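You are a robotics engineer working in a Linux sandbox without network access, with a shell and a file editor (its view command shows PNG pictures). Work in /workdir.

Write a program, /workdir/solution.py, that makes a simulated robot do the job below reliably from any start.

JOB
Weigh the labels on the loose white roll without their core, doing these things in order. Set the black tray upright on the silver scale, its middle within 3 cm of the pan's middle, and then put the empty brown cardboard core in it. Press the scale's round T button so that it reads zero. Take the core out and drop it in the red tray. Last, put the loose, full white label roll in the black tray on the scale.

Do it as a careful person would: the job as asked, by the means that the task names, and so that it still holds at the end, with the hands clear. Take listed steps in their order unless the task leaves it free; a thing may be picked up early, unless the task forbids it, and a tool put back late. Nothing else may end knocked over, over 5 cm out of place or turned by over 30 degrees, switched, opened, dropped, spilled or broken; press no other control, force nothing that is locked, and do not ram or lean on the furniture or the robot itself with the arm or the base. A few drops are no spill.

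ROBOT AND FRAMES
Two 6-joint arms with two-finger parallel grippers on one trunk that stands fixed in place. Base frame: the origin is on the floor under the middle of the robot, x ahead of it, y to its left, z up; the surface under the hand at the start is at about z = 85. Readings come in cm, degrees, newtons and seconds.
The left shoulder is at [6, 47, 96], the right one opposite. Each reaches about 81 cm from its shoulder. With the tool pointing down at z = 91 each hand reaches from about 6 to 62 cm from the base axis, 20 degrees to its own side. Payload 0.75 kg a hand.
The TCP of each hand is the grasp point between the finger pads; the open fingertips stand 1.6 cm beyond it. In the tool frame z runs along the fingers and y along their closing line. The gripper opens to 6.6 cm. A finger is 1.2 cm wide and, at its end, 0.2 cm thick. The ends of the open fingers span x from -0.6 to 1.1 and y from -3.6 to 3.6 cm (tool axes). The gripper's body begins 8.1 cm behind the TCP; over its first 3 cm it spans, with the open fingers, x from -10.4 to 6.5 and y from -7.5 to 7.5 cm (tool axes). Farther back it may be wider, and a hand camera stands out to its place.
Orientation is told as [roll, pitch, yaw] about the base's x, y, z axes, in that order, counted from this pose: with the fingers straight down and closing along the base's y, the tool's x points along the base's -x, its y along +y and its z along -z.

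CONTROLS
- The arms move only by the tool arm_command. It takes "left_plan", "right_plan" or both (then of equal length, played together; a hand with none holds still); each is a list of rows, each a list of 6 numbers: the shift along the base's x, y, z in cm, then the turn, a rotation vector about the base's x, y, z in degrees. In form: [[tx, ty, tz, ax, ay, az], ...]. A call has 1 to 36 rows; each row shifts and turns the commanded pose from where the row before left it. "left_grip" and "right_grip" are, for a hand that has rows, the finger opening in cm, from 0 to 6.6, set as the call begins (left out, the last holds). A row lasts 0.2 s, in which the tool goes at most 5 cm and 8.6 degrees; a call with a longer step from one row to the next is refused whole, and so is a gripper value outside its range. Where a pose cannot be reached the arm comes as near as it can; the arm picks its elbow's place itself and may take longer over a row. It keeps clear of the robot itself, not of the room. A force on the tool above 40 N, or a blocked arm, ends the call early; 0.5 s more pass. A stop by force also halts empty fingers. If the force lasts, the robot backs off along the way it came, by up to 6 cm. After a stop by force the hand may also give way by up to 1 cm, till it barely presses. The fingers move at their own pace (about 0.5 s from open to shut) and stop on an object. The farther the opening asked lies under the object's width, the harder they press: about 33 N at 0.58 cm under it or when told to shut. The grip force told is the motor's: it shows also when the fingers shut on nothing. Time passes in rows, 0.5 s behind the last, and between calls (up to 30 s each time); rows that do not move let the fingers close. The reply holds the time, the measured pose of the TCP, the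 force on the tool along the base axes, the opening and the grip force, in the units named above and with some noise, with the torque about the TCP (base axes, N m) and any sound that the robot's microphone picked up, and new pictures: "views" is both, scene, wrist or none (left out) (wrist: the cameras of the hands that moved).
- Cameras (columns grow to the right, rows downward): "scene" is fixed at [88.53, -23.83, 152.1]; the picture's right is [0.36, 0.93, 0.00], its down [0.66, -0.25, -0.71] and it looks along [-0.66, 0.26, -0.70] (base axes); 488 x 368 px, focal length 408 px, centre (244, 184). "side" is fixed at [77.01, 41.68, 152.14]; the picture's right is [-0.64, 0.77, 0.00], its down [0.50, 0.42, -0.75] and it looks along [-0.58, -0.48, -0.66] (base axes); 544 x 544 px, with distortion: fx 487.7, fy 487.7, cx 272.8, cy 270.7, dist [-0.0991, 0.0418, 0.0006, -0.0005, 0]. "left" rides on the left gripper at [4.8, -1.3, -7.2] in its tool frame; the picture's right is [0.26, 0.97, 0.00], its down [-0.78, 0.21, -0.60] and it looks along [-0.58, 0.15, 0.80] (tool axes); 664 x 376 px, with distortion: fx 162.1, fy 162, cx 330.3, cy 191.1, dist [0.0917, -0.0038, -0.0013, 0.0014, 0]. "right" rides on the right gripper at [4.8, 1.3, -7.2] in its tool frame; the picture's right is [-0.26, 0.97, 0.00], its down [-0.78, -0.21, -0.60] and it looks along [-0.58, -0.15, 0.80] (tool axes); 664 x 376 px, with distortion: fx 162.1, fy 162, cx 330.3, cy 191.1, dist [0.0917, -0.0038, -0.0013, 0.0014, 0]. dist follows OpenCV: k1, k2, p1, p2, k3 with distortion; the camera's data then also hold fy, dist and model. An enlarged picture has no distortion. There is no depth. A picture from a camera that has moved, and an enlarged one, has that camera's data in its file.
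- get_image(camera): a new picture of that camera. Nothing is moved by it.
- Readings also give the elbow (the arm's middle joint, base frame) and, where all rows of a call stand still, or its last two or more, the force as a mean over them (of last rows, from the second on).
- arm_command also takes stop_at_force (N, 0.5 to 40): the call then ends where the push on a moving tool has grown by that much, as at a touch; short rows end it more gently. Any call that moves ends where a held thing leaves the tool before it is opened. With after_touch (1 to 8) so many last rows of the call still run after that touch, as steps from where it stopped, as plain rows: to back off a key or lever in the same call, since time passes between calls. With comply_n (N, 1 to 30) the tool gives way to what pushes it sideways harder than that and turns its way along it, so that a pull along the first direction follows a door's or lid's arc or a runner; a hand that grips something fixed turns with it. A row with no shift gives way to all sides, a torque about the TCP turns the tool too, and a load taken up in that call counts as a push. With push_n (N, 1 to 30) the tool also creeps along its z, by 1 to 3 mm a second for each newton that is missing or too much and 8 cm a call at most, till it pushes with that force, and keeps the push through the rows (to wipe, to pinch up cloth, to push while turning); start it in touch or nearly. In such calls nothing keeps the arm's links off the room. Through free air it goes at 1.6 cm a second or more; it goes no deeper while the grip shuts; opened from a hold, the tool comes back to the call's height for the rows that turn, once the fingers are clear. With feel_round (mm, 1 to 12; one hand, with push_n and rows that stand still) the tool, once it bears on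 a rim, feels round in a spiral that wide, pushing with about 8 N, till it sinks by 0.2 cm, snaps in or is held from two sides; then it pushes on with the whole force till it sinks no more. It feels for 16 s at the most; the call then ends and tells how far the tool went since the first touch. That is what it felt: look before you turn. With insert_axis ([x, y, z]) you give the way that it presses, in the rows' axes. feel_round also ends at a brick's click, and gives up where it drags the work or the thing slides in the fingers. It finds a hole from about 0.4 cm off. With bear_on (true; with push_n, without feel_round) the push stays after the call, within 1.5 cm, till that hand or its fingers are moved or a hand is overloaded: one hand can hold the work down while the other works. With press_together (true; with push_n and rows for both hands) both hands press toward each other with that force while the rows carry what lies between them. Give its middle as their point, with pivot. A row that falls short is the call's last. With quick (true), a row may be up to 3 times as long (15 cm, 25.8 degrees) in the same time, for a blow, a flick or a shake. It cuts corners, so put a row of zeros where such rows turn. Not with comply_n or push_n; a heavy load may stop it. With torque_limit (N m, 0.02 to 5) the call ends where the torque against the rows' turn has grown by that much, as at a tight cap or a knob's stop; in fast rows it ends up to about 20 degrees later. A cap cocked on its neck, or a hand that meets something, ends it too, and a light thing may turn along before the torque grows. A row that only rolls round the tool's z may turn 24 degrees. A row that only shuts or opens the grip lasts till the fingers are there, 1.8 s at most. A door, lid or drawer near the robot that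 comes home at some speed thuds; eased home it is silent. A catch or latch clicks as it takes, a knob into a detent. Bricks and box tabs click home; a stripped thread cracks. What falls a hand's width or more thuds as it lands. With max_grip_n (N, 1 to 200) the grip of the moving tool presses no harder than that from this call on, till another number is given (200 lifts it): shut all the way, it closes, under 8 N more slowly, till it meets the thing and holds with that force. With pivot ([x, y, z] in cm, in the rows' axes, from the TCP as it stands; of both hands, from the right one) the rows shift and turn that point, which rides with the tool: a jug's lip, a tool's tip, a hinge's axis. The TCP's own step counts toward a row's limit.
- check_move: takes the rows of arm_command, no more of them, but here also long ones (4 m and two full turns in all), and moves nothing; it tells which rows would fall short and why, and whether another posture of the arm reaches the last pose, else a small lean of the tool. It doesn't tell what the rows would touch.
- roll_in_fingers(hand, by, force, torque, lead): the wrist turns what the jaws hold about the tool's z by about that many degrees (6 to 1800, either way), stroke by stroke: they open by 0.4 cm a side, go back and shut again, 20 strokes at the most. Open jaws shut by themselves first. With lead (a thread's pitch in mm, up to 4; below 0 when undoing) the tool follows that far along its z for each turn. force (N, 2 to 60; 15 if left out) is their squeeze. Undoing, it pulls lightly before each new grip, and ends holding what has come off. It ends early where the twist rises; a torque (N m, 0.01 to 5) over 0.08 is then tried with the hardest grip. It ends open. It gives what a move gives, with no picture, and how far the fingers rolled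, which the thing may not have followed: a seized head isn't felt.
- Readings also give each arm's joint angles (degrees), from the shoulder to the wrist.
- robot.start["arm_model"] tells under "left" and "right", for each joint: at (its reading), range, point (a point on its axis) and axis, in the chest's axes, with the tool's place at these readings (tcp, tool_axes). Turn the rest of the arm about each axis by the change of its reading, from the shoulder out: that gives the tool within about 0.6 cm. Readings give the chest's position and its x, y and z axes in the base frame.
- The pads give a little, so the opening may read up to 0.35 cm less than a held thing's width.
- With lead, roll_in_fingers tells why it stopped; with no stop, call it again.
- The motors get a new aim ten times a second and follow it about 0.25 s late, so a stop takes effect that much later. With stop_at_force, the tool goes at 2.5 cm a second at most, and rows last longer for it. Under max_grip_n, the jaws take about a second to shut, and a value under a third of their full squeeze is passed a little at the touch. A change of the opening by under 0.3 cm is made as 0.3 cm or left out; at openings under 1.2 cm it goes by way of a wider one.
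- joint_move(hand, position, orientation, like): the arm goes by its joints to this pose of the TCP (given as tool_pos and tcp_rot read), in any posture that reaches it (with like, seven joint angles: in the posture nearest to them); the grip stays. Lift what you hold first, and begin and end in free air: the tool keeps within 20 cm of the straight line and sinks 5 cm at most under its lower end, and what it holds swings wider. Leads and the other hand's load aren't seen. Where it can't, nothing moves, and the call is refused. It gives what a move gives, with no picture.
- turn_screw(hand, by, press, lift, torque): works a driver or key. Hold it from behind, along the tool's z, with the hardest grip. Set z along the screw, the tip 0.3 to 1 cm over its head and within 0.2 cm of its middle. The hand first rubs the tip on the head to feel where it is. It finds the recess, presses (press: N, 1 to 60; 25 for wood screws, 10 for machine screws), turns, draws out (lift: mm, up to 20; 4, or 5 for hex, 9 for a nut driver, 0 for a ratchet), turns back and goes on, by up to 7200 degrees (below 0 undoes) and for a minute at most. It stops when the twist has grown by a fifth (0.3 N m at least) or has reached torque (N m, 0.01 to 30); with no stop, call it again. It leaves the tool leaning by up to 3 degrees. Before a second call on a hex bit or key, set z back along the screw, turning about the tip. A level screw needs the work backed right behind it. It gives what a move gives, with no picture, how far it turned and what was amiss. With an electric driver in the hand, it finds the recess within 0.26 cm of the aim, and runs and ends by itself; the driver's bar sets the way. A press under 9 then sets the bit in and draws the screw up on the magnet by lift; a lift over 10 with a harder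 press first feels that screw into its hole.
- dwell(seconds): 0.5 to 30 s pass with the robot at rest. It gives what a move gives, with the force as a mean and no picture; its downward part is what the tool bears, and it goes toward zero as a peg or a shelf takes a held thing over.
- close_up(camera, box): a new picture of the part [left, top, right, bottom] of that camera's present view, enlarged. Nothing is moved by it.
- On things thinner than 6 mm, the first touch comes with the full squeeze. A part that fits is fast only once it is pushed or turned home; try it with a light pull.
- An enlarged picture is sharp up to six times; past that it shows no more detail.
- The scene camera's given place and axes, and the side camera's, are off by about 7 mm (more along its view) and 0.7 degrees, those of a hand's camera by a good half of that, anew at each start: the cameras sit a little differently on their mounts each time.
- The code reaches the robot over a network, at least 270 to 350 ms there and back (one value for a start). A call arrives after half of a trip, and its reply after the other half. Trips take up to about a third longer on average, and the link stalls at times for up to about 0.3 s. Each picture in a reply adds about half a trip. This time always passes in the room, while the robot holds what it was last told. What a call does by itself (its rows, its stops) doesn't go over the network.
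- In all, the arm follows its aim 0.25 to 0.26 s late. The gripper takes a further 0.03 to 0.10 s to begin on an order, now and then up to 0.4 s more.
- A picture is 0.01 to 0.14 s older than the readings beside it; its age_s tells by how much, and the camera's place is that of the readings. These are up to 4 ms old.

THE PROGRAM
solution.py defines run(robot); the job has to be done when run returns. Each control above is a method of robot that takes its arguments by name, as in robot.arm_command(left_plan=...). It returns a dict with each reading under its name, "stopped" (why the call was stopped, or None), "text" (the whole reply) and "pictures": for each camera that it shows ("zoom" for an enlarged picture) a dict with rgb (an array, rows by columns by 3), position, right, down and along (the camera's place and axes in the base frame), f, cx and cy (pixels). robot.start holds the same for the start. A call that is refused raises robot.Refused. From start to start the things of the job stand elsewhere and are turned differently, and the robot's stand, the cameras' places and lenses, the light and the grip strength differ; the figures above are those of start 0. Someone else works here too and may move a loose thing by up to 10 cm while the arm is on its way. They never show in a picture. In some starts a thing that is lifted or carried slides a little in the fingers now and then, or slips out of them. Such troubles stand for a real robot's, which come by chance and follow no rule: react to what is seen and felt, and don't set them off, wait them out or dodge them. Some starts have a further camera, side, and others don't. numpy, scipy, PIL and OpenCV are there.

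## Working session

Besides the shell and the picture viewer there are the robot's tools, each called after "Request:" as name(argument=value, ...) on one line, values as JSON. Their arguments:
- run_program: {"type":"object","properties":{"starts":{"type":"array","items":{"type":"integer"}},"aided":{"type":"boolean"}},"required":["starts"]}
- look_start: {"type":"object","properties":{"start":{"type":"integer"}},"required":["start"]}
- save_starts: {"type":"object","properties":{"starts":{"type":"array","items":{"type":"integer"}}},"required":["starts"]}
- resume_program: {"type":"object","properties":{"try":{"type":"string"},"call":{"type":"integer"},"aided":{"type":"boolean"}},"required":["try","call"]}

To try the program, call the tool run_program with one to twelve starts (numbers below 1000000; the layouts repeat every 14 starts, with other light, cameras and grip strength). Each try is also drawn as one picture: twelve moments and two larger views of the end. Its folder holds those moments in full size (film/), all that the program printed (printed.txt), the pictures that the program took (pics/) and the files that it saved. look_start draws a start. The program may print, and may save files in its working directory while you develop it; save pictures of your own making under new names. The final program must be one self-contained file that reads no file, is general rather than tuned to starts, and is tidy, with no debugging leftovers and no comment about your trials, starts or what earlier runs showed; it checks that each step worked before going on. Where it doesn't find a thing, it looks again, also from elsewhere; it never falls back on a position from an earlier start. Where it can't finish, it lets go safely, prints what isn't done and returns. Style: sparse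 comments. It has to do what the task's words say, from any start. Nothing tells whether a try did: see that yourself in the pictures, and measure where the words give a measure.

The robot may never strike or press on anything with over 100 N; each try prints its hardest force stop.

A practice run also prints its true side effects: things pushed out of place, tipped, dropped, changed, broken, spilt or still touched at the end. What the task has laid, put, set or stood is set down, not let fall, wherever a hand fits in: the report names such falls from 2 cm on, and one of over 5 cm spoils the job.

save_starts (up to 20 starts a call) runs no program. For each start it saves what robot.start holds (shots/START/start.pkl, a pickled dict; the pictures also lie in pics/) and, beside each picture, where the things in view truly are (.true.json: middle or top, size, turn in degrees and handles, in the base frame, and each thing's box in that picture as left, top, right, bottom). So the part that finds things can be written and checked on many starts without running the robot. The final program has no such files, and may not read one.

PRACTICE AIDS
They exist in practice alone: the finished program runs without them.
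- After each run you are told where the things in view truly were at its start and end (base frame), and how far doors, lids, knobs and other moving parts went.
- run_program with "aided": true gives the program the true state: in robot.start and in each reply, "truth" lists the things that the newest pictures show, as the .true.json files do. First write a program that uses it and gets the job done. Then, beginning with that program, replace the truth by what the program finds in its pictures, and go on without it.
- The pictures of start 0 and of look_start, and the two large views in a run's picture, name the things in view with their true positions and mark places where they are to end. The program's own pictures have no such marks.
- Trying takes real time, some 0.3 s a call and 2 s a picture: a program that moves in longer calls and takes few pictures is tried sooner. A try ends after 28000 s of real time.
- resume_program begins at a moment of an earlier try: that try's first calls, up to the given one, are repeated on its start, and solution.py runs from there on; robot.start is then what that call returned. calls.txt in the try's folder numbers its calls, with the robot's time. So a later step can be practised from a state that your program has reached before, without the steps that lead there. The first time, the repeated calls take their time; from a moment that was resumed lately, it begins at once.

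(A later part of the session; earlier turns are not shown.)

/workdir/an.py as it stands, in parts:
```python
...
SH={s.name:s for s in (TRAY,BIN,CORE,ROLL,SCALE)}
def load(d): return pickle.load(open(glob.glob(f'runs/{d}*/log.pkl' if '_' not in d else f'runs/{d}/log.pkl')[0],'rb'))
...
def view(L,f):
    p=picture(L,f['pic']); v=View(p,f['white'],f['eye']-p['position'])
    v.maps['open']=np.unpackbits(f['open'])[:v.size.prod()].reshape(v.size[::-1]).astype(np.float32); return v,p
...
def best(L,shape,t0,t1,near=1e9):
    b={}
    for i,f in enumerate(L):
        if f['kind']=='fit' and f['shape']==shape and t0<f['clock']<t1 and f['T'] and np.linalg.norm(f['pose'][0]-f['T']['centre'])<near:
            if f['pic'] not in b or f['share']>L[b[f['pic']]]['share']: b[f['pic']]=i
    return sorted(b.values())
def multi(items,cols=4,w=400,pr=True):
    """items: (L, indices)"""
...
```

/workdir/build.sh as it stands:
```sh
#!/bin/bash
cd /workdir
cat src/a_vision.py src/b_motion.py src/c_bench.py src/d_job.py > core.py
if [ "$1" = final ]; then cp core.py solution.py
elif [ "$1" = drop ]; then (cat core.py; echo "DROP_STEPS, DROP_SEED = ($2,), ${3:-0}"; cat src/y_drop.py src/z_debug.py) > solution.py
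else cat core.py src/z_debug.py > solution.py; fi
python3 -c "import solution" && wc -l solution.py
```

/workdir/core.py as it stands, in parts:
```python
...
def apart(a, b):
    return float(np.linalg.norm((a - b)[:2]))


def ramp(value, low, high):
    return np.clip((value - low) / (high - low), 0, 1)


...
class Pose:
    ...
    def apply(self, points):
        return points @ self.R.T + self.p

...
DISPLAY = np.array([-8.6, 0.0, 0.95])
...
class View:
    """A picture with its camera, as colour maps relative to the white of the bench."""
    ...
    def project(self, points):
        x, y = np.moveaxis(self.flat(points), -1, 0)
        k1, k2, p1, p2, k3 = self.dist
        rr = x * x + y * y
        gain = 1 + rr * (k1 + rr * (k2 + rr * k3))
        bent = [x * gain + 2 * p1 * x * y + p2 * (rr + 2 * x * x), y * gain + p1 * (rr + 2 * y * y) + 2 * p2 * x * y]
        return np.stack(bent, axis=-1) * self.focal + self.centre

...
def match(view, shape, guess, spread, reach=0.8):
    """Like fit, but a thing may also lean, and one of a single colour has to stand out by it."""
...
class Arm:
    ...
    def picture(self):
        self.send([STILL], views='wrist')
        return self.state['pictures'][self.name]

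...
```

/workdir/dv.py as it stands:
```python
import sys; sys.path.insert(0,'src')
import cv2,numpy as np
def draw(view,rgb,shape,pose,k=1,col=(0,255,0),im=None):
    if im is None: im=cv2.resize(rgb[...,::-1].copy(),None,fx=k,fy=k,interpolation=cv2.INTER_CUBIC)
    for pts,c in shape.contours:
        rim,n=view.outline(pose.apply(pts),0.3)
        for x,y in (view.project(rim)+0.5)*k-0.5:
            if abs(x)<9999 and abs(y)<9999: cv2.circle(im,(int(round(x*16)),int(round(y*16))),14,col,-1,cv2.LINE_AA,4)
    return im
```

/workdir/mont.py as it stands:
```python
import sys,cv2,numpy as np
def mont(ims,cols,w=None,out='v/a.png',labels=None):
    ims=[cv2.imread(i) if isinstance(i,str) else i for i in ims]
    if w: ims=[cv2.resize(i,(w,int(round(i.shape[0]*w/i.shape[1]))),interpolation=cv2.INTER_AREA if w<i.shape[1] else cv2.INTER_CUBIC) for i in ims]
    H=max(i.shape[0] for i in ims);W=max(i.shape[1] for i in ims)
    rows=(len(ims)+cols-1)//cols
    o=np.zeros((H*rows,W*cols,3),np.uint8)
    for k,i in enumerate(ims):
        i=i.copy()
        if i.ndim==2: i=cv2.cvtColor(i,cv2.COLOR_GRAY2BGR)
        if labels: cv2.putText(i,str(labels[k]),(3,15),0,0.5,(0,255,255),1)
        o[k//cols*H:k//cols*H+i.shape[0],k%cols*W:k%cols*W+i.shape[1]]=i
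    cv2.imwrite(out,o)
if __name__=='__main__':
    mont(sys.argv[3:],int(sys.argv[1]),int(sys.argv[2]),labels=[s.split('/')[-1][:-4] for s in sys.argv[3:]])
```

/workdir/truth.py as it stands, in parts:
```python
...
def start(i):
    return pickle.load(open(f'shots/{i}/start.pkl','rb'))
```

```bash
cd /workdir; cat an.py src/z_debug.py src/y_drop.py ed.py
```

```text
import sys,pickle,glob
from core import *
from dv import draw
from mont import mont
np.set_printoptions(precision=2,suppress=True,linewidth=200)
SH={s.name:s for s in (TRAY,BIN,CORE,ROLL,SCALE)}
def load(d): return pickle.load(open(glob.glob(f'runs/{d}*/log.pkl' if '_' not in d else f'runs/{d}/log.pkl')[0],'rb'))
def picture(L,pid):
    p=dict(L[pid[0]]['pictures'][pid[1]]); p['rgb']=cv2.imdecode(p['rgb'],1); return p
def view(L,f):
    p=picture(L,f['pic']); v=View(p,f['white'],f['eye']-p['position'])
    v.maps['open']=np.unpackbits(f['open'])[:v.size.prod()].reshape(v.size[::-1]).astype(np.float32); return v,p
def short(t): return t.replace('put/','').replace('bring/','').replace('progress/survey/','S/').replace('/find/sightings','').replace('home_in','H')
def fits(L,sel=lambda i,f:True,show=True,pr=True,cols=6,w=330,out='v/a.png'):
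    ims=[];lab=[]
    for i,f in enumerate(L):
        if f['kind']!='fit' or f['shape'] not in SH or not sel(i,f): continue
        p=Pose(*f['pose']); e=p.p-np.array(f['T']['centre']) if f['T'] else p.p
        if pr: print(i,f"t{f['clock']:.0f}",short(f['tag']),f['pic'][1],f['shape'],f"{f['share']:.2f}",e,f'tilt {p.tilt:.0f}')
        if show:
            v,pic=view(L,f); k=3 if f['pic'][1] in('scene','side') else 1
            im=draw(v,pic['rgb'],SH[f['shape']],p,k)
            if k==3:
                c=np.clip((v.project(p.apply(BUTTON) if f['shape']=='scale' else p.p)*3).astype(int),[220,160],v.size*3-[220,160]); im=im[c[1]-160:c[1]+160,c[0]-220:c[0]+220]
            elif f['pic'][1]!='zoom': im=im[0:320,110:550]
            else: im=cv2.resize(im,None,fx=320/max(im.shape[0],im.shape[1]*320/440),fy=320/max(im.shape[0],im.shape[1]*320/440)); im=cv2.copyMakeBorder(im,0,320-im.shape[0],0,max(0,440-im.shape[1]),0)
            ims.append(im); lab.append(f"{i} {f['share']:.2f}")
    if ims: mont(ims,cols,w,out=out,labels=lab)
def moves(L,a=0,b=1e9):
    for i,f in enumerate(L):
        if f['kind']=='moved' and a<=f['clock']<=b:
            g=Pose(*f['goal']); e=g.step_to(Pose(*f['b']))
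            print(i,f"t{f['clock']:.0f}",f['arm'][0],short(f['tag']),'d',(g.p-f['a'][0]).round(1),'err',e[:3],f'{np.linalg.norm(e[3:]):.1f}',f['slack'][0].round(1)[1:],f['slack'][1].round(1)[1:])
def calls(L,t0,t1,hand,names=('empty label core',)):
    for i,f in enumerate(L):
        if 'args' in f and 'clock' in f and t0<f['clock']<t1 and f['kind']=='arm_command':
            print(i,'t%.0f'%f['clock'],short(f['tag']).replace('/_move/move',''),np.array(f[hand+'_tool_pos']),f[hand+'_finger_gap'],f[hand+'_gripper_force'],np.array(f[hand+'_force']),*[(f['T'][n]['centre'],f['T'][n].get('tilt')) for n in names])
def best(L,shape,t0,t1,near=1e9):
    b={}
    for i,f in enumerate(L):
        if f['kind']=='fit' and f['shape']==shape and t0<f['clock']<t1 and f['T'] and np.linalg.norm(f['pose'][0]-f['T']['centre'])<near:
            if f['pic'] not in b or f['share']>L[b[f['pic']]]['share']: b[f['pic']]=i
    return sorted(b.values())
def multi(items,cols=4,w=400,pr=True):
    """items: (L, indices)"""
    M=[]
    for L,ix in items:
        for i in ix:
            f=dict(L[i]); M.append((L,i))
    ims=[]
    for L,i in M:
        fits(L,lambda j,f:j==i,pr=pr,cols=1,w=w,out='v/_t.png'); ims.append(cv2.imread('v/_t.png'))
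    h=max(m.shape[0] for m in ims); ims=[cv2.copyMakeBorder(m,0,h-m.shape[0],0,0,0) for m in ims]
    ims+=[0*ims[0]]*(-len(ims)%cols)
    cv2.imwrite('v/a.png',np.vstack([np.hstack(ims[k:k+cols]) for k in range(0,len(ims),cols)]))


# ---- development logger ----
import pickle as _pk, sys as _sys, time as _time, traceback as _tb, os as _os
_LOG, _T, _CL = [], {}, [0.0]
_NAMES = {'black tray': 'weighing tray', 'red tray': 'reject tray', 'core': 'empty label core', 'label roll': 'spare label roll', 'scale': 'parts scale'}
np.set_printoptions(precision=2, suppress=True, linewidth=200)
def _stack():
    f, o = _sys._getframe(2), []
    while f and f.f_code.co_name != '_core_run':
        if f.f_globals is globals() and f.f_code.co_name not in ('send', '<lambda>', 'run', 'call', '<genexpr>', 'advance', '<listcomp>'): o.append(f.f_code.co_name)
        f = f.f_back
    return '/'.join(o[::-1])
def _keep(r):
    for t in r.get('truth', []) or []: _T[t['name']] = t
    _CL[0] = r.get('clock', _CL[0])
    d = {k: v for k, v in r.items() if k not in ('pictures', 'truth')}
    d['pictures'] = {c: dict(p, rgb=cv2.imencode('.jpg', p['rgb'], [cv2.IMWRITE_JPEG_QUALITY, 96, cv2.IMWRITE_JPEG_SAMPLING_FACTOR, cv2.IMWRITE_JPEG_SAMPLING_FACTOR_444])[1]) for c, p in (r.get('pictures') or {}).items()}
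    d['T'] = {n: _T[n] for n in _NAMES.values() if n in _T}
    return d
class _Proxy:
    def __init__(s, r):
        s._r = r; s.start = r.start; s.Refused = r.Refused; s.n = 0
        _LOG.append(dict(_keep(r.start), kind='start', tag='start', n=0))
    def __getattr__(s, name):
        def call(**k):
            tag = _stack(); s.n += 1
            r = getattr(s._r, name)(**k)
            for c, p in (r.get('pictures') or {}).items(): p['_id'] = (len(_LOG), c)
            _LOG.append(dict(_keep(r), kind=name, tag=tag, args=k, n=s.n))
            return r
        return call
_vi = View.__init__
def _view_init(self, picture, white=None, shift=0.0):
    _vi(self, picture, white, shift); self._id = picture.get('_id')
View.__init__ = _view_init
_fit = fit
def fit(view, shape, guess, spread, reach=0.8):
    p, s = _fit(view, shape, guess, spread, reach)
    _LOG.append(dict(kind='fit', tag=_stack(), shape=shape.name, guess=(guess.p, guess.R), pose=(p.p, p.R), share=s, pic=view._id, eye=view.eye, white=view.white, spread=spread, reach=reach,
                     open=np.packbits(view.maps['open'] > 0.5), T=_T.get(_NAMES.get(shape.name)), clock=_CL[0]))
    return p, s
_mv = Arm.move
def _move(self, *stops, pace=2.5):
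    a, s0 = self.pose, self.slack.copy()
    try: _mv(self, *stops, pace=pace)
    finally: _LOG.append(dict(kind='moved', tag=_stack(), arm=self.name, a=(a.p, a.R), goal=(stops[-1].p, stops[-1].R), b=(self.pose.p, self.pose.R), slack=(s0, self.slack.copy()), pace=pace, clock=_CL[0]))
Arm.move = _move
_pl = Job.plan
def _plan(self, shape, goal):
    c = _pl(self, shape, goal); t = as_gripped(shape, self.bench.things[shape]) @ c[1]
    print('  plan', shape.name, c[0].name, 'az %.0f lean %.0f twist %.0f' % (bearing(t.R[:, 2]), t.tilt, c[2]), 'tilt %.0f' % self.bench.things[shape].tilt, 'off', self.bench.offset, 't', _CL[0])
    return c
Job.plan = _plan
_core_run = run
def run(robot):
    t0 = _time.process_time()
    try: _core_run(_Proxy(robot))
    except Exception: print(_tb.format_exc()[-500:])
    finally:
        print('cpu %.0f clock %.0f calls %d' % (_time.process_time() - t0, _CL[0], sum('args' in r for r in _LOG)))
        _pk.dump(_LOG, open('log.pkl', 'wb'))


# ---- development only: forced drops ----
_rng, _dropped, _carry = [None], set(), Job.carry
def _drop_carry(self, start, goal, twist):
    arm, (shape, grasp) = self.arm, self.load
    if _rng[0] is None: _rng[0] = np.random.default_rng(int(abs(arm.robot.start['pictures']['scene']['position'][0]) * 1000) + DROP_SEED)
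    key = (shape.name, self.step)
    if key in _dropped or self.step not in DROP_STEPS: return _carry(self, start, goal, twist)
    _dropped.add(key); rng = _rng[0]; B = self.bench.things
    stops = list(self.route(shape, start, goal, twist))
    fine = [Pose(a.p + (b.p - a.p) * k, a.R) for a, b in zip(stops, stops[1:]) for k in np.arange(0, 1, 0.1)]
    edge, want = {0: [(SCALE, rng.uniform(0.3, 3.5))], 1: [(SCALE, rng.uniform(-0.3, 1)), (TRAY, rng.uniform(-1.2, 1))],
                  3: [(SCALE, rng.uniform(-0.3, 1)), (TRAY, rng.uniform(-1.2, 1)), (BIN, rng.uniform(-0.5, 1))],
                  4: [(SCALE, rng.uniform(0, 1.8)), (TRAY, rng.uniform(-2.2, -0.3)), (TRAY, rng.uniform(-2, 1.8))]}[self.step][rng.integers(6) % {0: 1, 1: 2, 3: 3, 4: 3}[self.step]]
    k = int(np.argmin([abs(edge.beyond(B[edge], s.p) - want) for s in fine]))
    path = [s.shifted(self.bench.offset) @ grasp for s in stops[:k // 10 + 1] + [fine[k]]]
    arm.settle(path[0], 0.5); arm.move(*path[1:], pace=2.2); arm.settle(path[-1], 0.4)
    self.release(1.2)
    print('  FORCED DROP', shape.name, edge.name, '%.1f' % want, 't', _CL[0])
    raise Trouble('forced drop')
Job.carry = _drop_carry
def sub(f,*pairs):
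    s=open('/workdir/src/'+f).read()
    for a,b in zip(pairs[::2],pairs[1::2]):
        assert s.count(a)==1,(s.count(a),a)
        s=s.replace(a,b)
    open('/workdir/src/'+f,'w').write(s)
def between(f,a,b,new):
    s=open('/workdir/src/'+f).read(); i=s.index(a); j=s.index(b,i) if b else len(s)
    open('/workdir/src/'+f,'w').write(s[:i]+new+s[j:])
```

```bash
cd /workdir; ./build.sh; cat runs/013_start13/printed.txt | cut -c1-170 | head -70; python3 -c "
from an import *
L=load('013_start13')
ix=best(L,'label roll',340,540,4)
ix=[i for i in ix if L[i]['pic'][1] in ('left','right')]
print(len(ix))
multi([(L,ix[:8])])
"
```

```text
1014 solution.py
Next: set the black tray on the scale
  plan black tray left az -47 lean 28 twist -3 tilt 0 off [0. 0. 0.] t 7.2
  FORCED DROP black tray scale 1.2 t 46.9
Trouble: forced drop
Next: set the black tray on the scale
  plan black tray left az -33 lean 36 twist 3 tilt 12 off [-1.17 -0.21  0.31] t 53.0
Next: put the core in the black tray
  plan core right az 60 lean 48 twist -20 tilt 0 off [-1.17 -0.21  0.31] t 99.0
Trouble: the core is not where it was expected
Next: put the core in the black tray
  plan core right az 60 lean 48 twist -20 tilt 0 off [-1.17 -0.21  0.31] t 123.4
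  FORCED DROP core scale -0.1 t 162.7
Trouble: forced drop
Next: put the core in the black tray
  plan core left az 0 lean 28 twist -30 tilt 90 off [-2.16  1.54 -0.66] t 169.2
Next: zero the scale
Trouble: the scale is not where it was expected
Next: zero the scale
Next: drop the core in the red tray
  plan core left az -45 lean 35 twist 5 tilt 73 off [-1.11  0.25 -0.16] t 269.5
  FORCED DROP core black tray -0.7 t 301.4
Trouble: forced drop
Next: drop the core in the red tray
  plan core left az -45 lean 35 twist 5 tilt 0 off [-1.11  0.25 -0.16] t 307.7
Next: put the label roll in the black tray
  plan label roll left az -45 lean 28 twist 5 tilt 0 off [-1.22 -0.39  0.08] t 352.4
Trouble: the label roll is not where it was expected
Next: put the label roll in the black tray
  plan label roll left az -15 lean 28 twist -15 tilt 0 off [-1.22 -0.39  0.08] t 371.6
Trouble: the label roll is not where it was expected
Next: put the label roll in the black tray
  plan label roll left az -45 lean 28 twist 5 tilt 0 off [-1.22 -0.39  0.08] t 382.0
Trouble: the label roll is not where it was expected
Next: put the label roll in the black tray
  plan label roll left az -75 lean 28 twist 25 tilt 0 off [-1.22 -0.39  0.08] t 400.4
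Trouble: the label roll is not where it was expected
Next: put the label roll in the black tray
  plan label roll left az -45 lean 28 twist 5 tilt 0 off [-1.22 -0.39  0.08] t 431.4
Trouble: the label roll is not where it was expected
Next: put the label roll in the black tray
  plan label roll left az -45 lean 28 twist 5 tilt 0 off [-1.22 -0.39  0.08] t 452.5
Trouble: the label roll is not where it was expected
Next: put the label roll in the black tray
  plan label roll left az -45 lean 28 twist 5 tilt 0 off [-1.22 -0.39  0.08] t 484.5
Trouble: the label roll is not where it was expected
Next: put the label roll in the black tray
  plan label roll left az -15 lean 28 twist -15 tilt 0 off [-1.22 -0.39  0.08] t 519.9
Trouble: the label roll is not where it was expected
Trouble: the label roll was not found
Trouble: the label roll was not found
Trouble: the label roll was not found
Not done: put the label roll in the black tray
cpu 98 clock 676 calls 440
12
837 t361 pick/H/spot/match left label roll 0.61 [ 0.62 -0.09 -0.06] tilt 4
851 t365 pick/H/spot/match left label roll 0.50 [ 0.35 -0.42 -0.33] tilt 4
905 t379 pick/H/spot/match/best_of left label roll 0.36 [ 0.63 -0.37 -0.28] tilt 15
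1038 t397 pick/H/spot/match left label roll 0.50 [ 1.1  -0.47 -0.81] tilt 2
1142 t415 pick/H/spot/match left label roll 0.50 [ 0.61  0.06 -0.89] tilt 4
1243 t437 pick/H/spot/match left label roll 0.49 [ 1.1  -0.18 -0.18] tilt 5
1344 t458 pick/H/spot/match left label roll 0.46 [ 1.16 -0.23 -0.21] tilt 4
1498 t482 S/hunt/match right label roll 0.88 [ 3.36 -0.48 -0.77] tilt 3
```

View /workdir/v/a.png

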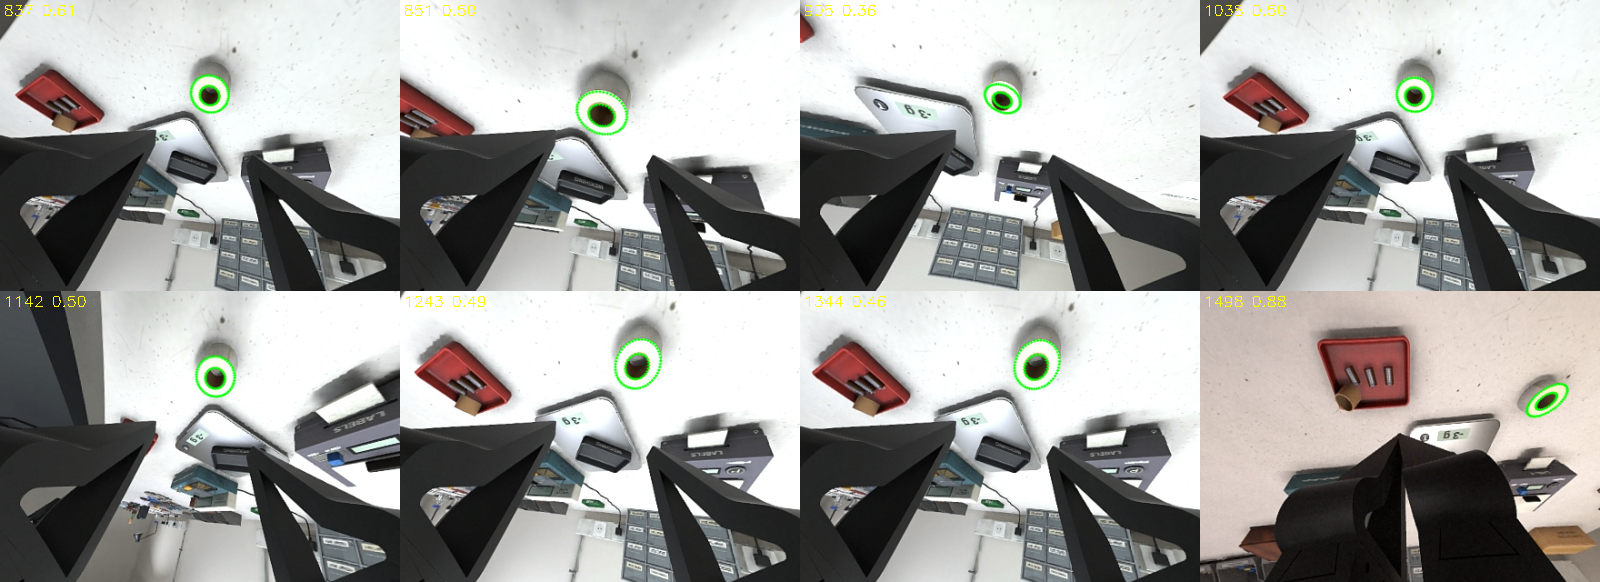

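```bash
cd /workdir; python3 -c "
from an import *
L=load('013_start13')
ims=[]
for i in (851,1243):
    f=L[i]; v,p=view(L,f); P=Pose(*f['pose']); c=v.project(P.p).astype(int)
    sl=(slice(max(c[1]-55,0),c[1]+55),slice(c[0]-60,c[0]+60))
    print(v.white, p['rgb'][c[1]+22,c[0]], p['rgb'][c[1],c[0]+45])
    row=[p['rgb'][sl][...,::-1]]+[cv2.cvtColor(np.clip((v.maps[k][sl]+0.3)*150,0,255).astype(np.uint8),cv2.COLOR_GRAY2BGR) for k in ('cream','dark','brown')]
    ims.append(np.hstack([cv2.resize(r,(390,360),interpolation=cv2.INTER_CUBIC) for r in row]))
cv2.imwrite('v/a.png',np.vstack(ims))
"
```

```text
[207.62 210.23 207.96] [49 27  2] [239 242 240]
[207.62 210.23 207.96] [188 173 141] [255 255 255]
```

View /workdir/v/a.png

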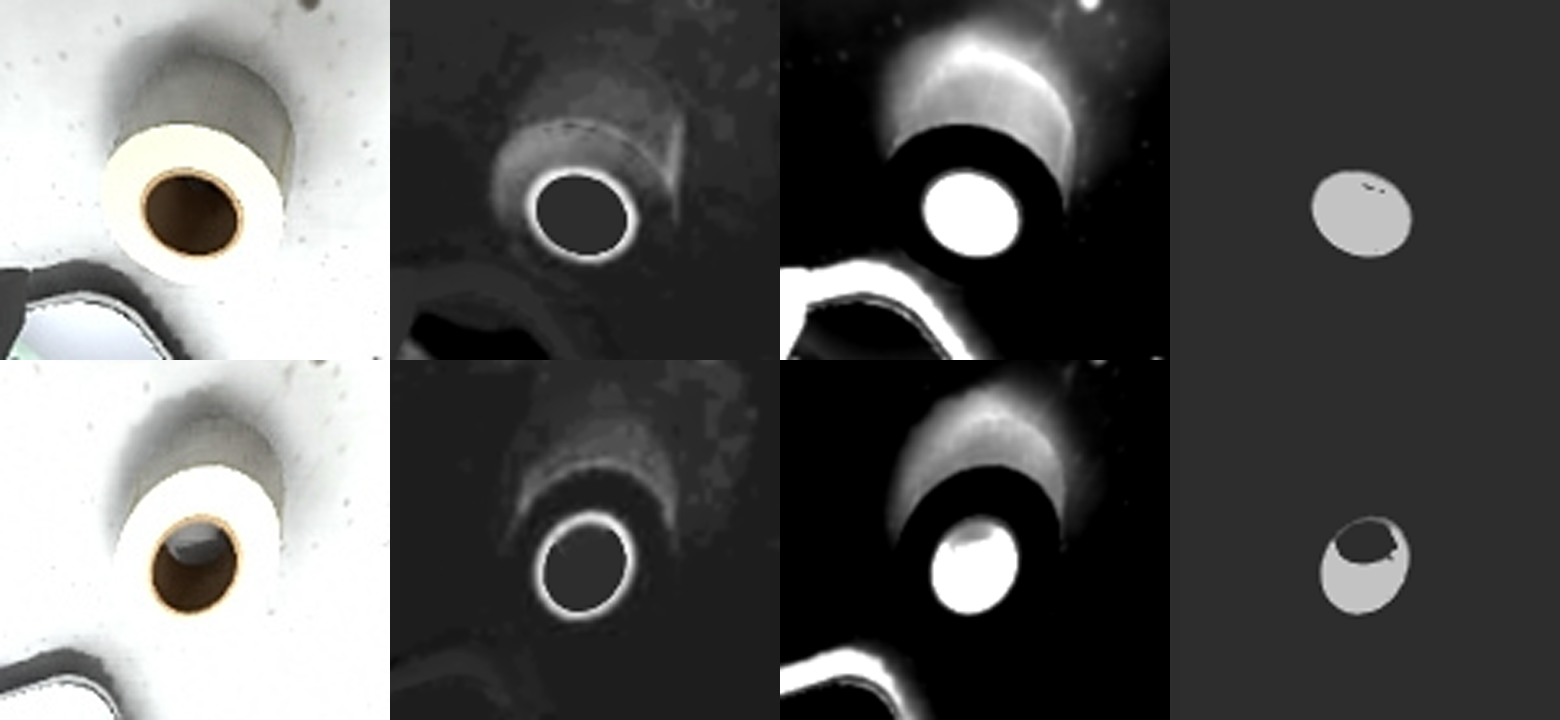

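```bash
cd /workdir; ls runs | tr '\n' ' '; nproc; cat tv.py | head -60; cat truth.py
```

```text
002_start0 003_start0 004_start1 005_start15 005_start4 005_start9 008_start1 009_start12 009_start6 009_start9 010_start2 010_start3 010_start5 010_start6 010_start7 010_start8 011_start10 011_start11 011_start13 011_start14 012_start10 012_start11 012_start13 012_start14 013_start10 013_start11 013_start13 013_start14 2
import sys,time; sys.path.insert(0,'src')
from a_vision import *
from truth import *
np.set_printoptions(precision=2,suppress=True,linewidth=220)
N={TRAY:'weighing tray',BIN:'reject tray',CORE:'empty label core',ROLL:'spare label roll',SCALE:'parts scale'}
if __name__=='__main__':
  for sh,n in N.items():
    t0=time.time(); G=[];B=[]
    for i in range(60):
        s=start(i); T=truth(i)
        for cam in('scene','side'):
            v=View(s['pictures'][cam]); c=np.array(T[n]['centre'])
            C=search(v,sh,TABLE+sh.half[2],BENCH)
            R=[(sc,)+fit(v,sh,p,(2,.02,.1,10)) for sc,p in C]
            g=[r for r in R if apart(r[1].p,c)<3.5]; b=[r for r in R if apart(r[1].p,c)>=3.5]
            if not g or (b and b[0][0]>g[0][0]) or g[0][2]<0.6: print(sh.name,i,cam,[(round(float(r[0]),2),round(r[2],2),round(apart(r[1].p,c),1)) for r in R])
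            if g: G.append((g[0][0],g[0][2],apart(g[0][1].p,c),abs(wrap(g[0][1].yaw-T[n]['yaw'],90)) if len(sh.yaws)>1 else 0))
            B+=[(r[0],r[2]) for r in b]
    print('==',sh.name,len(G),'good pct 0,5,50,100',np.percentile(G,[0,5,50,100],axis=0).T.round(2).tolist(),'bad',np.percentile(B,[50,95,100],axis=0).T.round(2).tolist() if B else None,'t',round((time.time()-t0)/120,2))
import json,glob,pickle
def truth(i):
    T={}
    for f in sorted(glob.glob(f'shots/{i}/pics/000_*.true.json')):
        for t in json.load(open(f))['things']:
            T.setdefault(t['name'],t)
    return T
def start(i):
    return pickle.load(open(f'shots/{i}/start.pkl','rb'))
```

```bash
cd /workdir; cat > t12.py <<'E'
from an import *
import core, os
def cases():
    C=[]
    for d in sorted(glob.glob('runs/01*/log.pkl')):
        L=pickle.load(open(d,'rb')); b={}
        for i,f in enumerate(L):
            if f['kind']=='fit' and f['shape'] in SH and f['T'] and f['tag'].split('/')[-1] in('match','register','display') and np.linalg.norm(f['pose'][0]-f['T']['centre'])<4.5:
                k=(f['pic'],f['shape'])
                if k not in b or f['share']>L[b[k]]['share']: b[k]=i
        for i in b.values():
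            f=L[i]; C.append(dict(f,run=d.split('/')[1],i=i,picture=L[f['pic'][0]]['pictures'][f['pic'][1]]))
    return C
if __name__=='__main__':
    C=cases(); pickle.dump(C,open('v/cases.pkl','wb')); print(len(C))
    import collections; print(collections.Counter((c['shape'],c['pic'][1] in('left','right')) for c in C))
E
python3 t12.py
python3 -c "
from truth import *
import numpy as np
S=[]
for i in range(60):
    s=start(i)
    S.append([ (s['pictures'][c]['rgb'][...,1]>250).mean() for c in ('scene','side','left','right')])
print(np.percentile(S,[50,75,90,97,100],axis=0).round(2)); print(np.argsort(np.array(S),axis=0)[-4:]); print(np.round(S[13],2))
"
```

```text
1086
Counter({('core', True): 229, ('label roll', True): 208, ('black tray', True): 170, ('core', False): 134, ('black tray', False): 102, ('label roll', False): 93, ('scale', True): 57, ('red tray', False): 41, ('scale', False): 37, ('red tray', True): 15})
[[0.   0.   0.   0.  ]
 [0.   0.01 0.   0.  ]
 [0.02 0.03 0.01 0.02]
 [0.03 0.12 0.04 0.05]
 [0.07 0.31 0.26 0.37]]
[[25 54 37  9]
 [46 26 31  6]
 [ 1  1 13  5]
 [ 9  6 17 20]]
[0.   0.   0.04 0.  ]
```

```bash
cd /workdir; cat > t13.py <<'E'
from an import *
import core
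from multiprocessing import Pool
C=pickle.load(open('v/cases.pkl','rb'))
def mk(c,target=None):
    p=dict(c['picture']); rgb=cv2.imdecode(p['rgb'],1); w=c['white']
    if target:
        g=target/np.median(rgb[rgb.mean(2)>0.6*np.percentile(rgb.mean(2),97)].mean(1)) if c['pic'][1] in('left','right') else target/w.mean()
        rgb=np.clip(rgb*g,0,255).astype(np.uint8); w=np.minimum(w*g,255)
    p['rgb']=rgb; v=View(p,w,c['eye']-p['position'])
    v.maps['open']=np.unpackbits(c['open'])[:v.size.prod()].reshape(v.size[::-1]).astype(np.float32)
    return v,p
def one(a):
    k,target=a; c=C[k]; v,_=mk(c,target); sh=SH[c['shape']]
    p,s=match(v,sh,Pose(*c['guess']),c['spread'],c['reach'])
    return s,apart(p.p,c['pose'][0]),abs(p.p[2]-c['pose'][0][2]),p.tilt
if __name__=='__main__':
    names=sys.argv[1].split(','); targets=[int(t) for t in sys.argv[2].split(',')]
    with Pool(2) as P:
      for n in names:
        for wrist in (True,False):
            K=[k for k,c in enumerate(C) if c['shape']==n and (c['pic'][1] in('left','right'))==wrist and c['share']>0.45 and (c['T'].get('tilt') or 0)<3 and (n=='core' or Pose(*c['pose']).tilt<8)]
            K=K[::max(1,len(K)//70)]
            for t in targets:
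                R=np.array(P.map(one,[(k,t) for k in K]))
                print(n,'wrist' if wrist else 'fixed',t,len(K),'share',np.percentile(R[:,0],[0,5,25,50]),'<.5:',(R[:,0]<=0.5).sum(),'dxy',np.percentile(R[:,1],[50,95,100]),'dz',np.percentile(R[:,2],[50,95]),'tilt',np.percentile(R[:,3],[50,95]).round(0))
E
python3 -c "
from t13 import *
W=np.array([c['white'].mean() for c in C]); print(np.percentile(W,[0,5,50,95,100]))
from truth import *
print(np.percentile([[View(start(i)['pictures'][c]).white.mean() for c in ('scene','side','left','right')] for i in range(60)],[0,5,50,95,100],axis=0).round(0))
"; time python3 t13.py "label roll,core,black tray,scale,red tray" 0,250,285
```

```text
[153.96 164.88 193.34 217.26 253.56]
[[152. 162. 149. 152.]
 [169. 164. 159. 156.]
 [190. 195. 189. 191.]
 [216. 229. 221. 225.]
 [227. 253. 252. 254.]]
label roll wrist 0 111 share [0.46 0.5  0.79 0.86] <.5: 12 dxy [0.02 0.17 0.51] dz [0.01 0.14] tilt [2. 4.]
label roll wrist 250 111 share [0.24 0.32 0.48 0.5 ] <.5: 58 dxy [0.16 1.14 1.91] dz [0.12 0.91] tilt [2. 8.]
label roll wrist 285 111 share [0.21 0.29 0.44 0.5 ] <.5: 85 dxy [0.22 1.28 1.79] dz [0.17 0.98] tilt [ 2. 12.]
label roll fixed 0 53 share [0.5  0.72 0.93 0.96] <.5: 2 dxy [0. 0. 0.] dz [0. 0.] tilt [0. 0.]
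label roll fixed 250 53 share [0.47 0.49 0.5  0.5 ] <.5: 39 dxy [0.02 0.03 0.04] dz [0. 0.] tilt [0. 0.]
label roll fixed 285 53 share [0.48 0.48 0.49 0.5 ] <.5: 50 dxy [0.02 0.04 0.08] dz [0. 0.] tilt [0. 0.]
core wrist 0 77 share [0.47 0.69 0.83 0.95] <.5: 1 dxy [0.01 0.27 0.57] dz [0.01 0.14] tilt [2. 7.]
core wrist 250 77 share [0.5  0.65 0.83 0.95] <.5: 1 dxy [0.07 0.37 1.02] dz [0.05 0.44] tilt [2. 7.]
core wrist 285 77 share [0.   0.63 0.82 0.94] <.5: 3 dxy [0.13 0.66 1.22] dz [0.09 1.12] tilt [2. 6.]
core fixed 0 71 share [0.52 0.76 0.96 1.  ] <.5: 0 dxy [0.   0.   0.03] dz [0. 0.] tilt [0. 0.]
core fixed 250 71 share [0.53 0.68 0.97 1.  ] <.5: 0 dxy [0.   0.07 0.33] dz [0. 0.] tilt [ 0. 22.]
core fixed 285 71 share [0.   0.24 0.79 0.93] <.5: 6 dxy [0.01 0.15 0.17] dz [0.01 0.01] tilt [ 0. 19.]
black tray wrist 0 106 share [0.54 0.64 0.73 0.83] <.5: 0 dxy [0.   0.05 0.68] dz [0.   0.07] tilt [2. 6.]
black tray wrist 250 106 share [0.54 0.63 0.74 0.84] <.5: 0 dxy [0.01 0.05 0.68] dz [0.01 0.08] tilt [2. 6.]
black tray wrist 285 106 share [0.54 0.63 0.73 0.85] <.5: 0 dxy [0.02 0.11 0.67] dz [0.02 0.12] tilt [2. 5.]
black tray fixed 0 60 share [0.56 0.61 0.7  0.85] <.5: 0 dxy [0.   0.19 0.31] dz [0. 0.] tilt [0. 8.]
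black tray fixed 250 60 share [0.57 0.62 0.7  0.85] <.5: 0 dxy [0.   0.21 0.31] dz [0. 0.] tilt [0. 8.]
black tray fixed 285 60 share [0.56 0.62 0.7  0.87] <.5: 0 dxy [0.   0.28 0.45] dz [0. 0.] tilt [0. 7.]
scale wrist 0 54 share [0.51 0.63 0.72 0.77] <.5: 0 dxy [0.07 0.3  0.63] dz [0.05 0.21] tilt [4. 8.]
scale wrist 250 54 share [0.15 0.39 0.65 0.74] <.5: 5 dxy [0.14 0.84 1.45] dz [0.04 0.27] tilt [3. 9.]
scale wrist 285 54 share [0.16 0.31 0.55 0.65] <.5: 7 dxy [0.34 1.05 1.6 ] dz [0.12 0.66] tilt [4. 9.]
scale fixed 0 36 share [0.84 0.86 0.99 1.  ] <.5: 0 dxy [0.   0.01 0.01] dz [0. 0.] tilt [0. 0.]
scale fixed 250 36 share [0.85 0.86 0.99 1.  ] <.5: 0 dxy [0.   0.01 0.03] dz [0. 0.] tilt [0. 0.]
scale fixed 285 36 share [0.37 0.37 0.51 0.54] <.5: 8 dxy [0.04 0.27 0.42] dz [0.   0.01] tilt [0. 0.]
red tray wrist 0 14 share [0.23 0.27 0.57 0.63] <.5: 3 dxy [0.01 0.12 0.18] dz [0.   0.07] tilt [2. 5.]
red tray wrist 250 14 share [0.28 0.37 0.57 0.67] <.5: 3 dxy [0.01 0.1  0.21] dz [0.01 0.2 ] tilt [2. 5.]
red tray wrist 285 14 share [0.3  0.34 0.57 0.66] <.5: 3 dxy [0.02 0.17 0.28] dz [0.02 0.18] tilt [2. 4.]
red tray fixed 0 40 share [0.   0.25 0.96 1.  ] <.5: 5 dxy [0.01 0.03 0.05] dz [0.01 0.02] tilt [0. 1.]
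red tray fixed 250 40 share [0.   0.25 0.96 1.  ] <.5: 5 dxy [0.1  0.37 0.37] dz [0.1  0.31] tilt [0. 1.]
red tray fixed 285 40 share [0.   0.25 0.96 1.  ] <.5: 5 dxy [0.08 0.2  0.2 ] dz [0.1  0.18] tilt [0. 1.]
real	1m48.309s
user	3m1.769s
sys	0m18.792s
```

```bash
cd /workdir; cat > t14.py <<'E'
from t13 import *
import t13
_i=View.__init__
MODE=sys.argv[1]
def init(self,picture,white=None,shift=0.0):
    _i(self,picture,white,shift)
    rgb=cv2.GaussianBlur(picture['rgb'].astype(np.float32),(0,0),0.7)
    r,g,b=cv2.split(rgb/self.white+0.02); light=self.maps['light']; c=self.maps['cream']
    glare=ramp(rgb[...,1],235,254)
    if MODE=='A': self.maps['cream']=np.maximum(c,glare)
    if MODE=='B': self.maps['cream']=c+1.5*light
    if MODE=='B3': self.maps['cream']=c+3*light
    if MODE=='C': self.maps['cream']=np.maximum(c,glare)+1.5*light
    if MODE=='D': self.maps['cream']=c+2*np.log(light)
    if MODE=='E': self.maps['cream']=c+1.5*np.maximum(light,0.6)
View.__init__=init
if __name__=='__main__':
    with Pool(2) as P:
        n='label roll'
        for wrist in (True,False):
            K=[k for k,c in enumerate(C) if c['shape']==n and (c['pic'][1] in('left','right'))==wrist and c['share']>0.45 and (c['T'].get('tilt') or 0)<3 and (n=='core' or Pose(*c['pose']).tilt<8)]
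            K=K[::2] if wrist else K
            for t in (0,250,285):
                R=np.array(P.map(one,[(k,t) for k in K]))
                print(MODE,'wrist' if wrist else 'fixed',t,len(K),'share',np.percentile(R[:,0],[0,5,25,50]),'<.55:',(R[:,0]<=0.55).sum(),'dxy',np.percentile(R[:,1],[50,95,100]),'dz',np.percentile(R[:,2],[50,95]),'tilt',np.percentile(R[:,3],[50,95]).round(0))
E
for m in A B B3 C E; do python3 t14.py $m; done
```

```text
A wrist 0 56 share [0.62 0.71 0.82 0.87] <.55: 0 dxy [0.03 0.17 0.56] dz [0.02 0.12] tilt [2. 3.]
A wrist 250 56 share [0.23 0.57 0.69 0.74] <.55: 1 dxy [0.19 0.78 1.53] dz [0.14 0.79] tilt [2. 4.]
A wrist 285 56 share [0.33 0.47 0.59 0.67] <.55: 11 dxy [0.25 1.04 1.83] dz [0.19 0.9 ] tilt [2. 4.]
A fixed 0 53 share [0.75 0.84 0.93 0.98] <.55: 0 dxy [0.   0.01 0.02] dz [0. 0.] tilt [0. 0.]
A fixed 250 53 share [0.7  0.73 0.73 0.88] <.55: 0 dxy [0.01 0.02 0.04] dz [0.   0.01] tilt [0. 0.]
A fixed 285 53 share [0.49 0.5  0.56 0.61] <.55: 10 dxy [0.02 0.04 0.05] dz [0. 0.] tilt [0. 3.]
B wrist 0 56 share [0.6  0.7  0.87 0.96] <.55: 0 dxy [0.09 0.42 0.54] dz [0.06 0.25] tilt [1. 3.]
B wrist 250 56 share [0.25 0.38 0.49 0.66] <.55: 21 dxy [0.11 0.93 1.6 ] dz [0.06 0.69] tilt [2. 5.]
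B wrist 285 56 share [0.17 0.35 0.47 0.5 ] <.55: 39 dxy [0.12 1.12 1.61] dz [0.11 0.86] tilt [2. 5.]
B fixed 0 53 share [0.74 0.79 0.94 0.99] <.55: 0 dxy [0.01 0.01 0.03] dz [0. 0.] tilt [0. 0.]
B fixed 250 53 share [0.5  0.5  0.51 0.53] <.55: 29 dxy [0.02 0.04 0.08] dz [0. 0.] tilt [0. 3.]
B fixed 285 53 share [0.45 0.49 0.49 0.5 ] <.55: 36 dxy [0.02 0.03 0.06] dz [0. 0.] tilt [0. 0.]
B3 wrist 0 56 share [0.32 0.74 0.88 0.95] <.55: 1 dxy [0.11 0.47 0.65] dz [0.08 0.32] tilt [1. 3.]
B3 wrist 250 56 share [0.32 0.42 0.5  0.68] <.55: 19 dxy [0.1  0.53 1.23] dz [0.08 0.57] tilt [2. 4.]
B3 wrist 285 56 share [0.19 0.37 0.45 0.54] <.55: 30 dxy [0.12 1.08 1.65] dz [0.1  0.83] tilt [2. 5.]
B3 fixed 0 53 share [0.75 0.87 0.95 1.  ] <.55: 0 dxy [0.   0.02 0.04] dz [0.   0.01] tilt [0. 0.]
B3 fixed 250 53 share [0.54 0.55 0.59 0.7 ] <.55: 6 dxy [0.02 0.02 0.03] dz [0. 0.] tilt [0. 0.]
B3 fixed 285 53 share [0.49 0.49 0.5  0.51] <.55: 35 dxy [0.02 0.03 0.04] dz [0. 0.] tilt [0. 0.]
C wrist 0 56 share [0.67 0.76 0.87 0.96] <.55: 0 dxy [0.08 0.4  0.54] dz [0.06 0.25] tilt [1. 4.]
C wrist 250 56 share [0.56 0.59 0.69 0.74] <.55: 0 dxy [0.16 0.68 1.43] dz [0.12 0.57] tilt [2. 4.]
C wrist 285 56 share [0.5  0.52 0.63 0.68] <.55: 5 dxy [0.23 0.99 1.77] dz [0.18 0.85] tilt [2. 4.]
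C fixed 0 53 share [0.76 0.92 0.94 0.99] <.55: 0 dxy [0.01 0.02 0.03] dz [0. 0.] tilt [0. 0.]
C fixed 250 53 share [0.72 0.74 0.75 0.89] <.55: 0 dxy [0.01 0.03 0.04] dz [0. 0.] tilt [0. 0.]
C fixed 285 53 share [0.56 0.59 0.6  0.63] <.55: 0 dxy [0.02 0.02 0.03] dz [0. 0.] tilt [0. 0.]
E wrist 0 56 share [0.61 0.7  0.88 0.96] <.55: 0 dxy [0.09 0.42 0.54] dz [0.06 0.25] tilt [1. 3.]
E wrist 250 56 share [0.25 0.38 0.49 0.66] <.55: 21 dxy [0.09 0.95 1.59] dz [0.07 0.71] tilt [2. 5.]
E wrist 285 56 share [0.18 0.35 0.47 0.5 ] <.55: 39 dxy [0.13 1.12 1.61] dz [0.11 0.86] tilt [2. 5.]
E fixed 0 53 share [0.74 0.79 0.94 0.99] <.55: 0 dxy [0.01 0.01 0.03] dz [0. 0.] tilt [0. 0.]
E fixed 250 53 share [0.5  0.5  0.51 0.53] <.55: 29 dxy [0.02 0.04 0.13] dz [0. 0.] tilt [0. 3.]
E fixed 285 53 share [0.43 0.49 0.49 0.5 ] <.55: 36 dxy [0.02 0.04 0.11] dz [0. 0.] tilt [0. 0.]
```

```bash
cd /workdir; python3 - <<'E'
from an import *
L=load('013_start13'); M=load('013_start11')
w=lambda L,ix:[i for i in ix if L[i]['pic'][1] in ('left','right')]
a=w(L,best(L,'core',99,123)); b=w(L,best(L,'scale',205,236)); c=w(M,best(M,'label roll',250,268))
print(a,b,c)
multi([(L,a+b),(M,c)],4,400)
E
```

```text
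[312, 316] [630] [643]
312 t112 pick/H/spot/match right core 1.00 [-0.8   0.62 -1.93] tilt 1
316 t116 pick/H/spot/match right core 0.00 [-1.5  -7.38 -1.93] tilt 0
630 t230 tare/H/spot/match left scale 0.12 [ 1.21 -1.89 -0.62] tilt 0
643 t264 pick/H/spot/match left label roll 0.43 [-0.01 -0.36 -0.01] tilt 4
```

View /workdir/v/a.png

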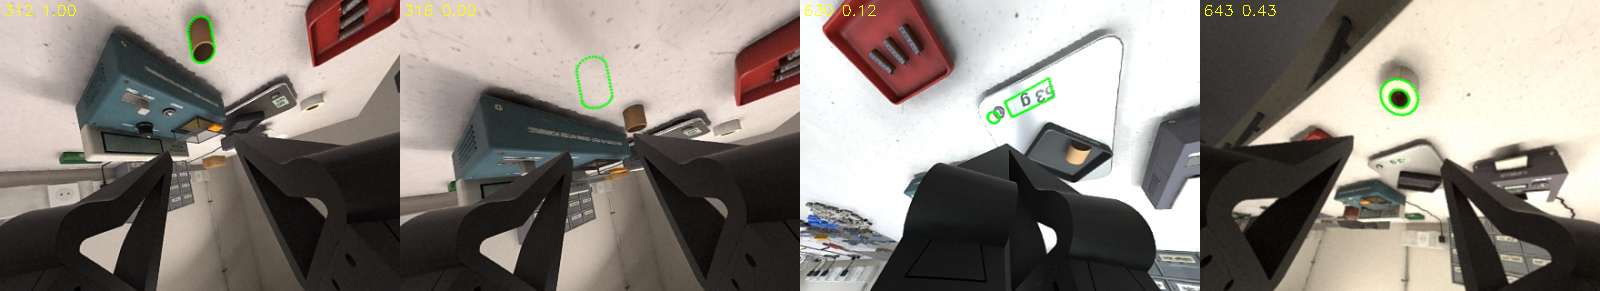

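```bash
cd /workdir; python3 - <<'E'
from an import *
L=load('013_start13')
ix=[i for i in best(L,'scale',205,270) if L[i]['pic'][1]=='left']
print([(i,round(L[i]['share'],2)) for i in ix])
ims=[]
for i in ix[:2]+ix[-1:]:
    f=L[i]; v,p=view(L,f); P=Pose(*f['pose']); c=v.project(P.apply(DISPLAY)).astype(int)
    sl=(slice(max(c[1]-80,0),max(c[1]-80,0)+160),slice(c[0]-110,c[0]+110))
    row=[p['rgb'][sl][...,::-1]]+[cv2.cvtColor(np.clip((v.maps[k][sl]+0.5)*120,0,255).astype(np.uint8),cv2.COLOR_GRAY2BGR) for k in ('green','dark')]
    ims.append(np.hstack([cv2.resize(r,(440,320),interpolation=cv2.INTER_CUBIC) for r in row]))
cv2.imwrite('v/a.png',np.vstack(ims))
E
```

```text
[(630, 0.12)]
```

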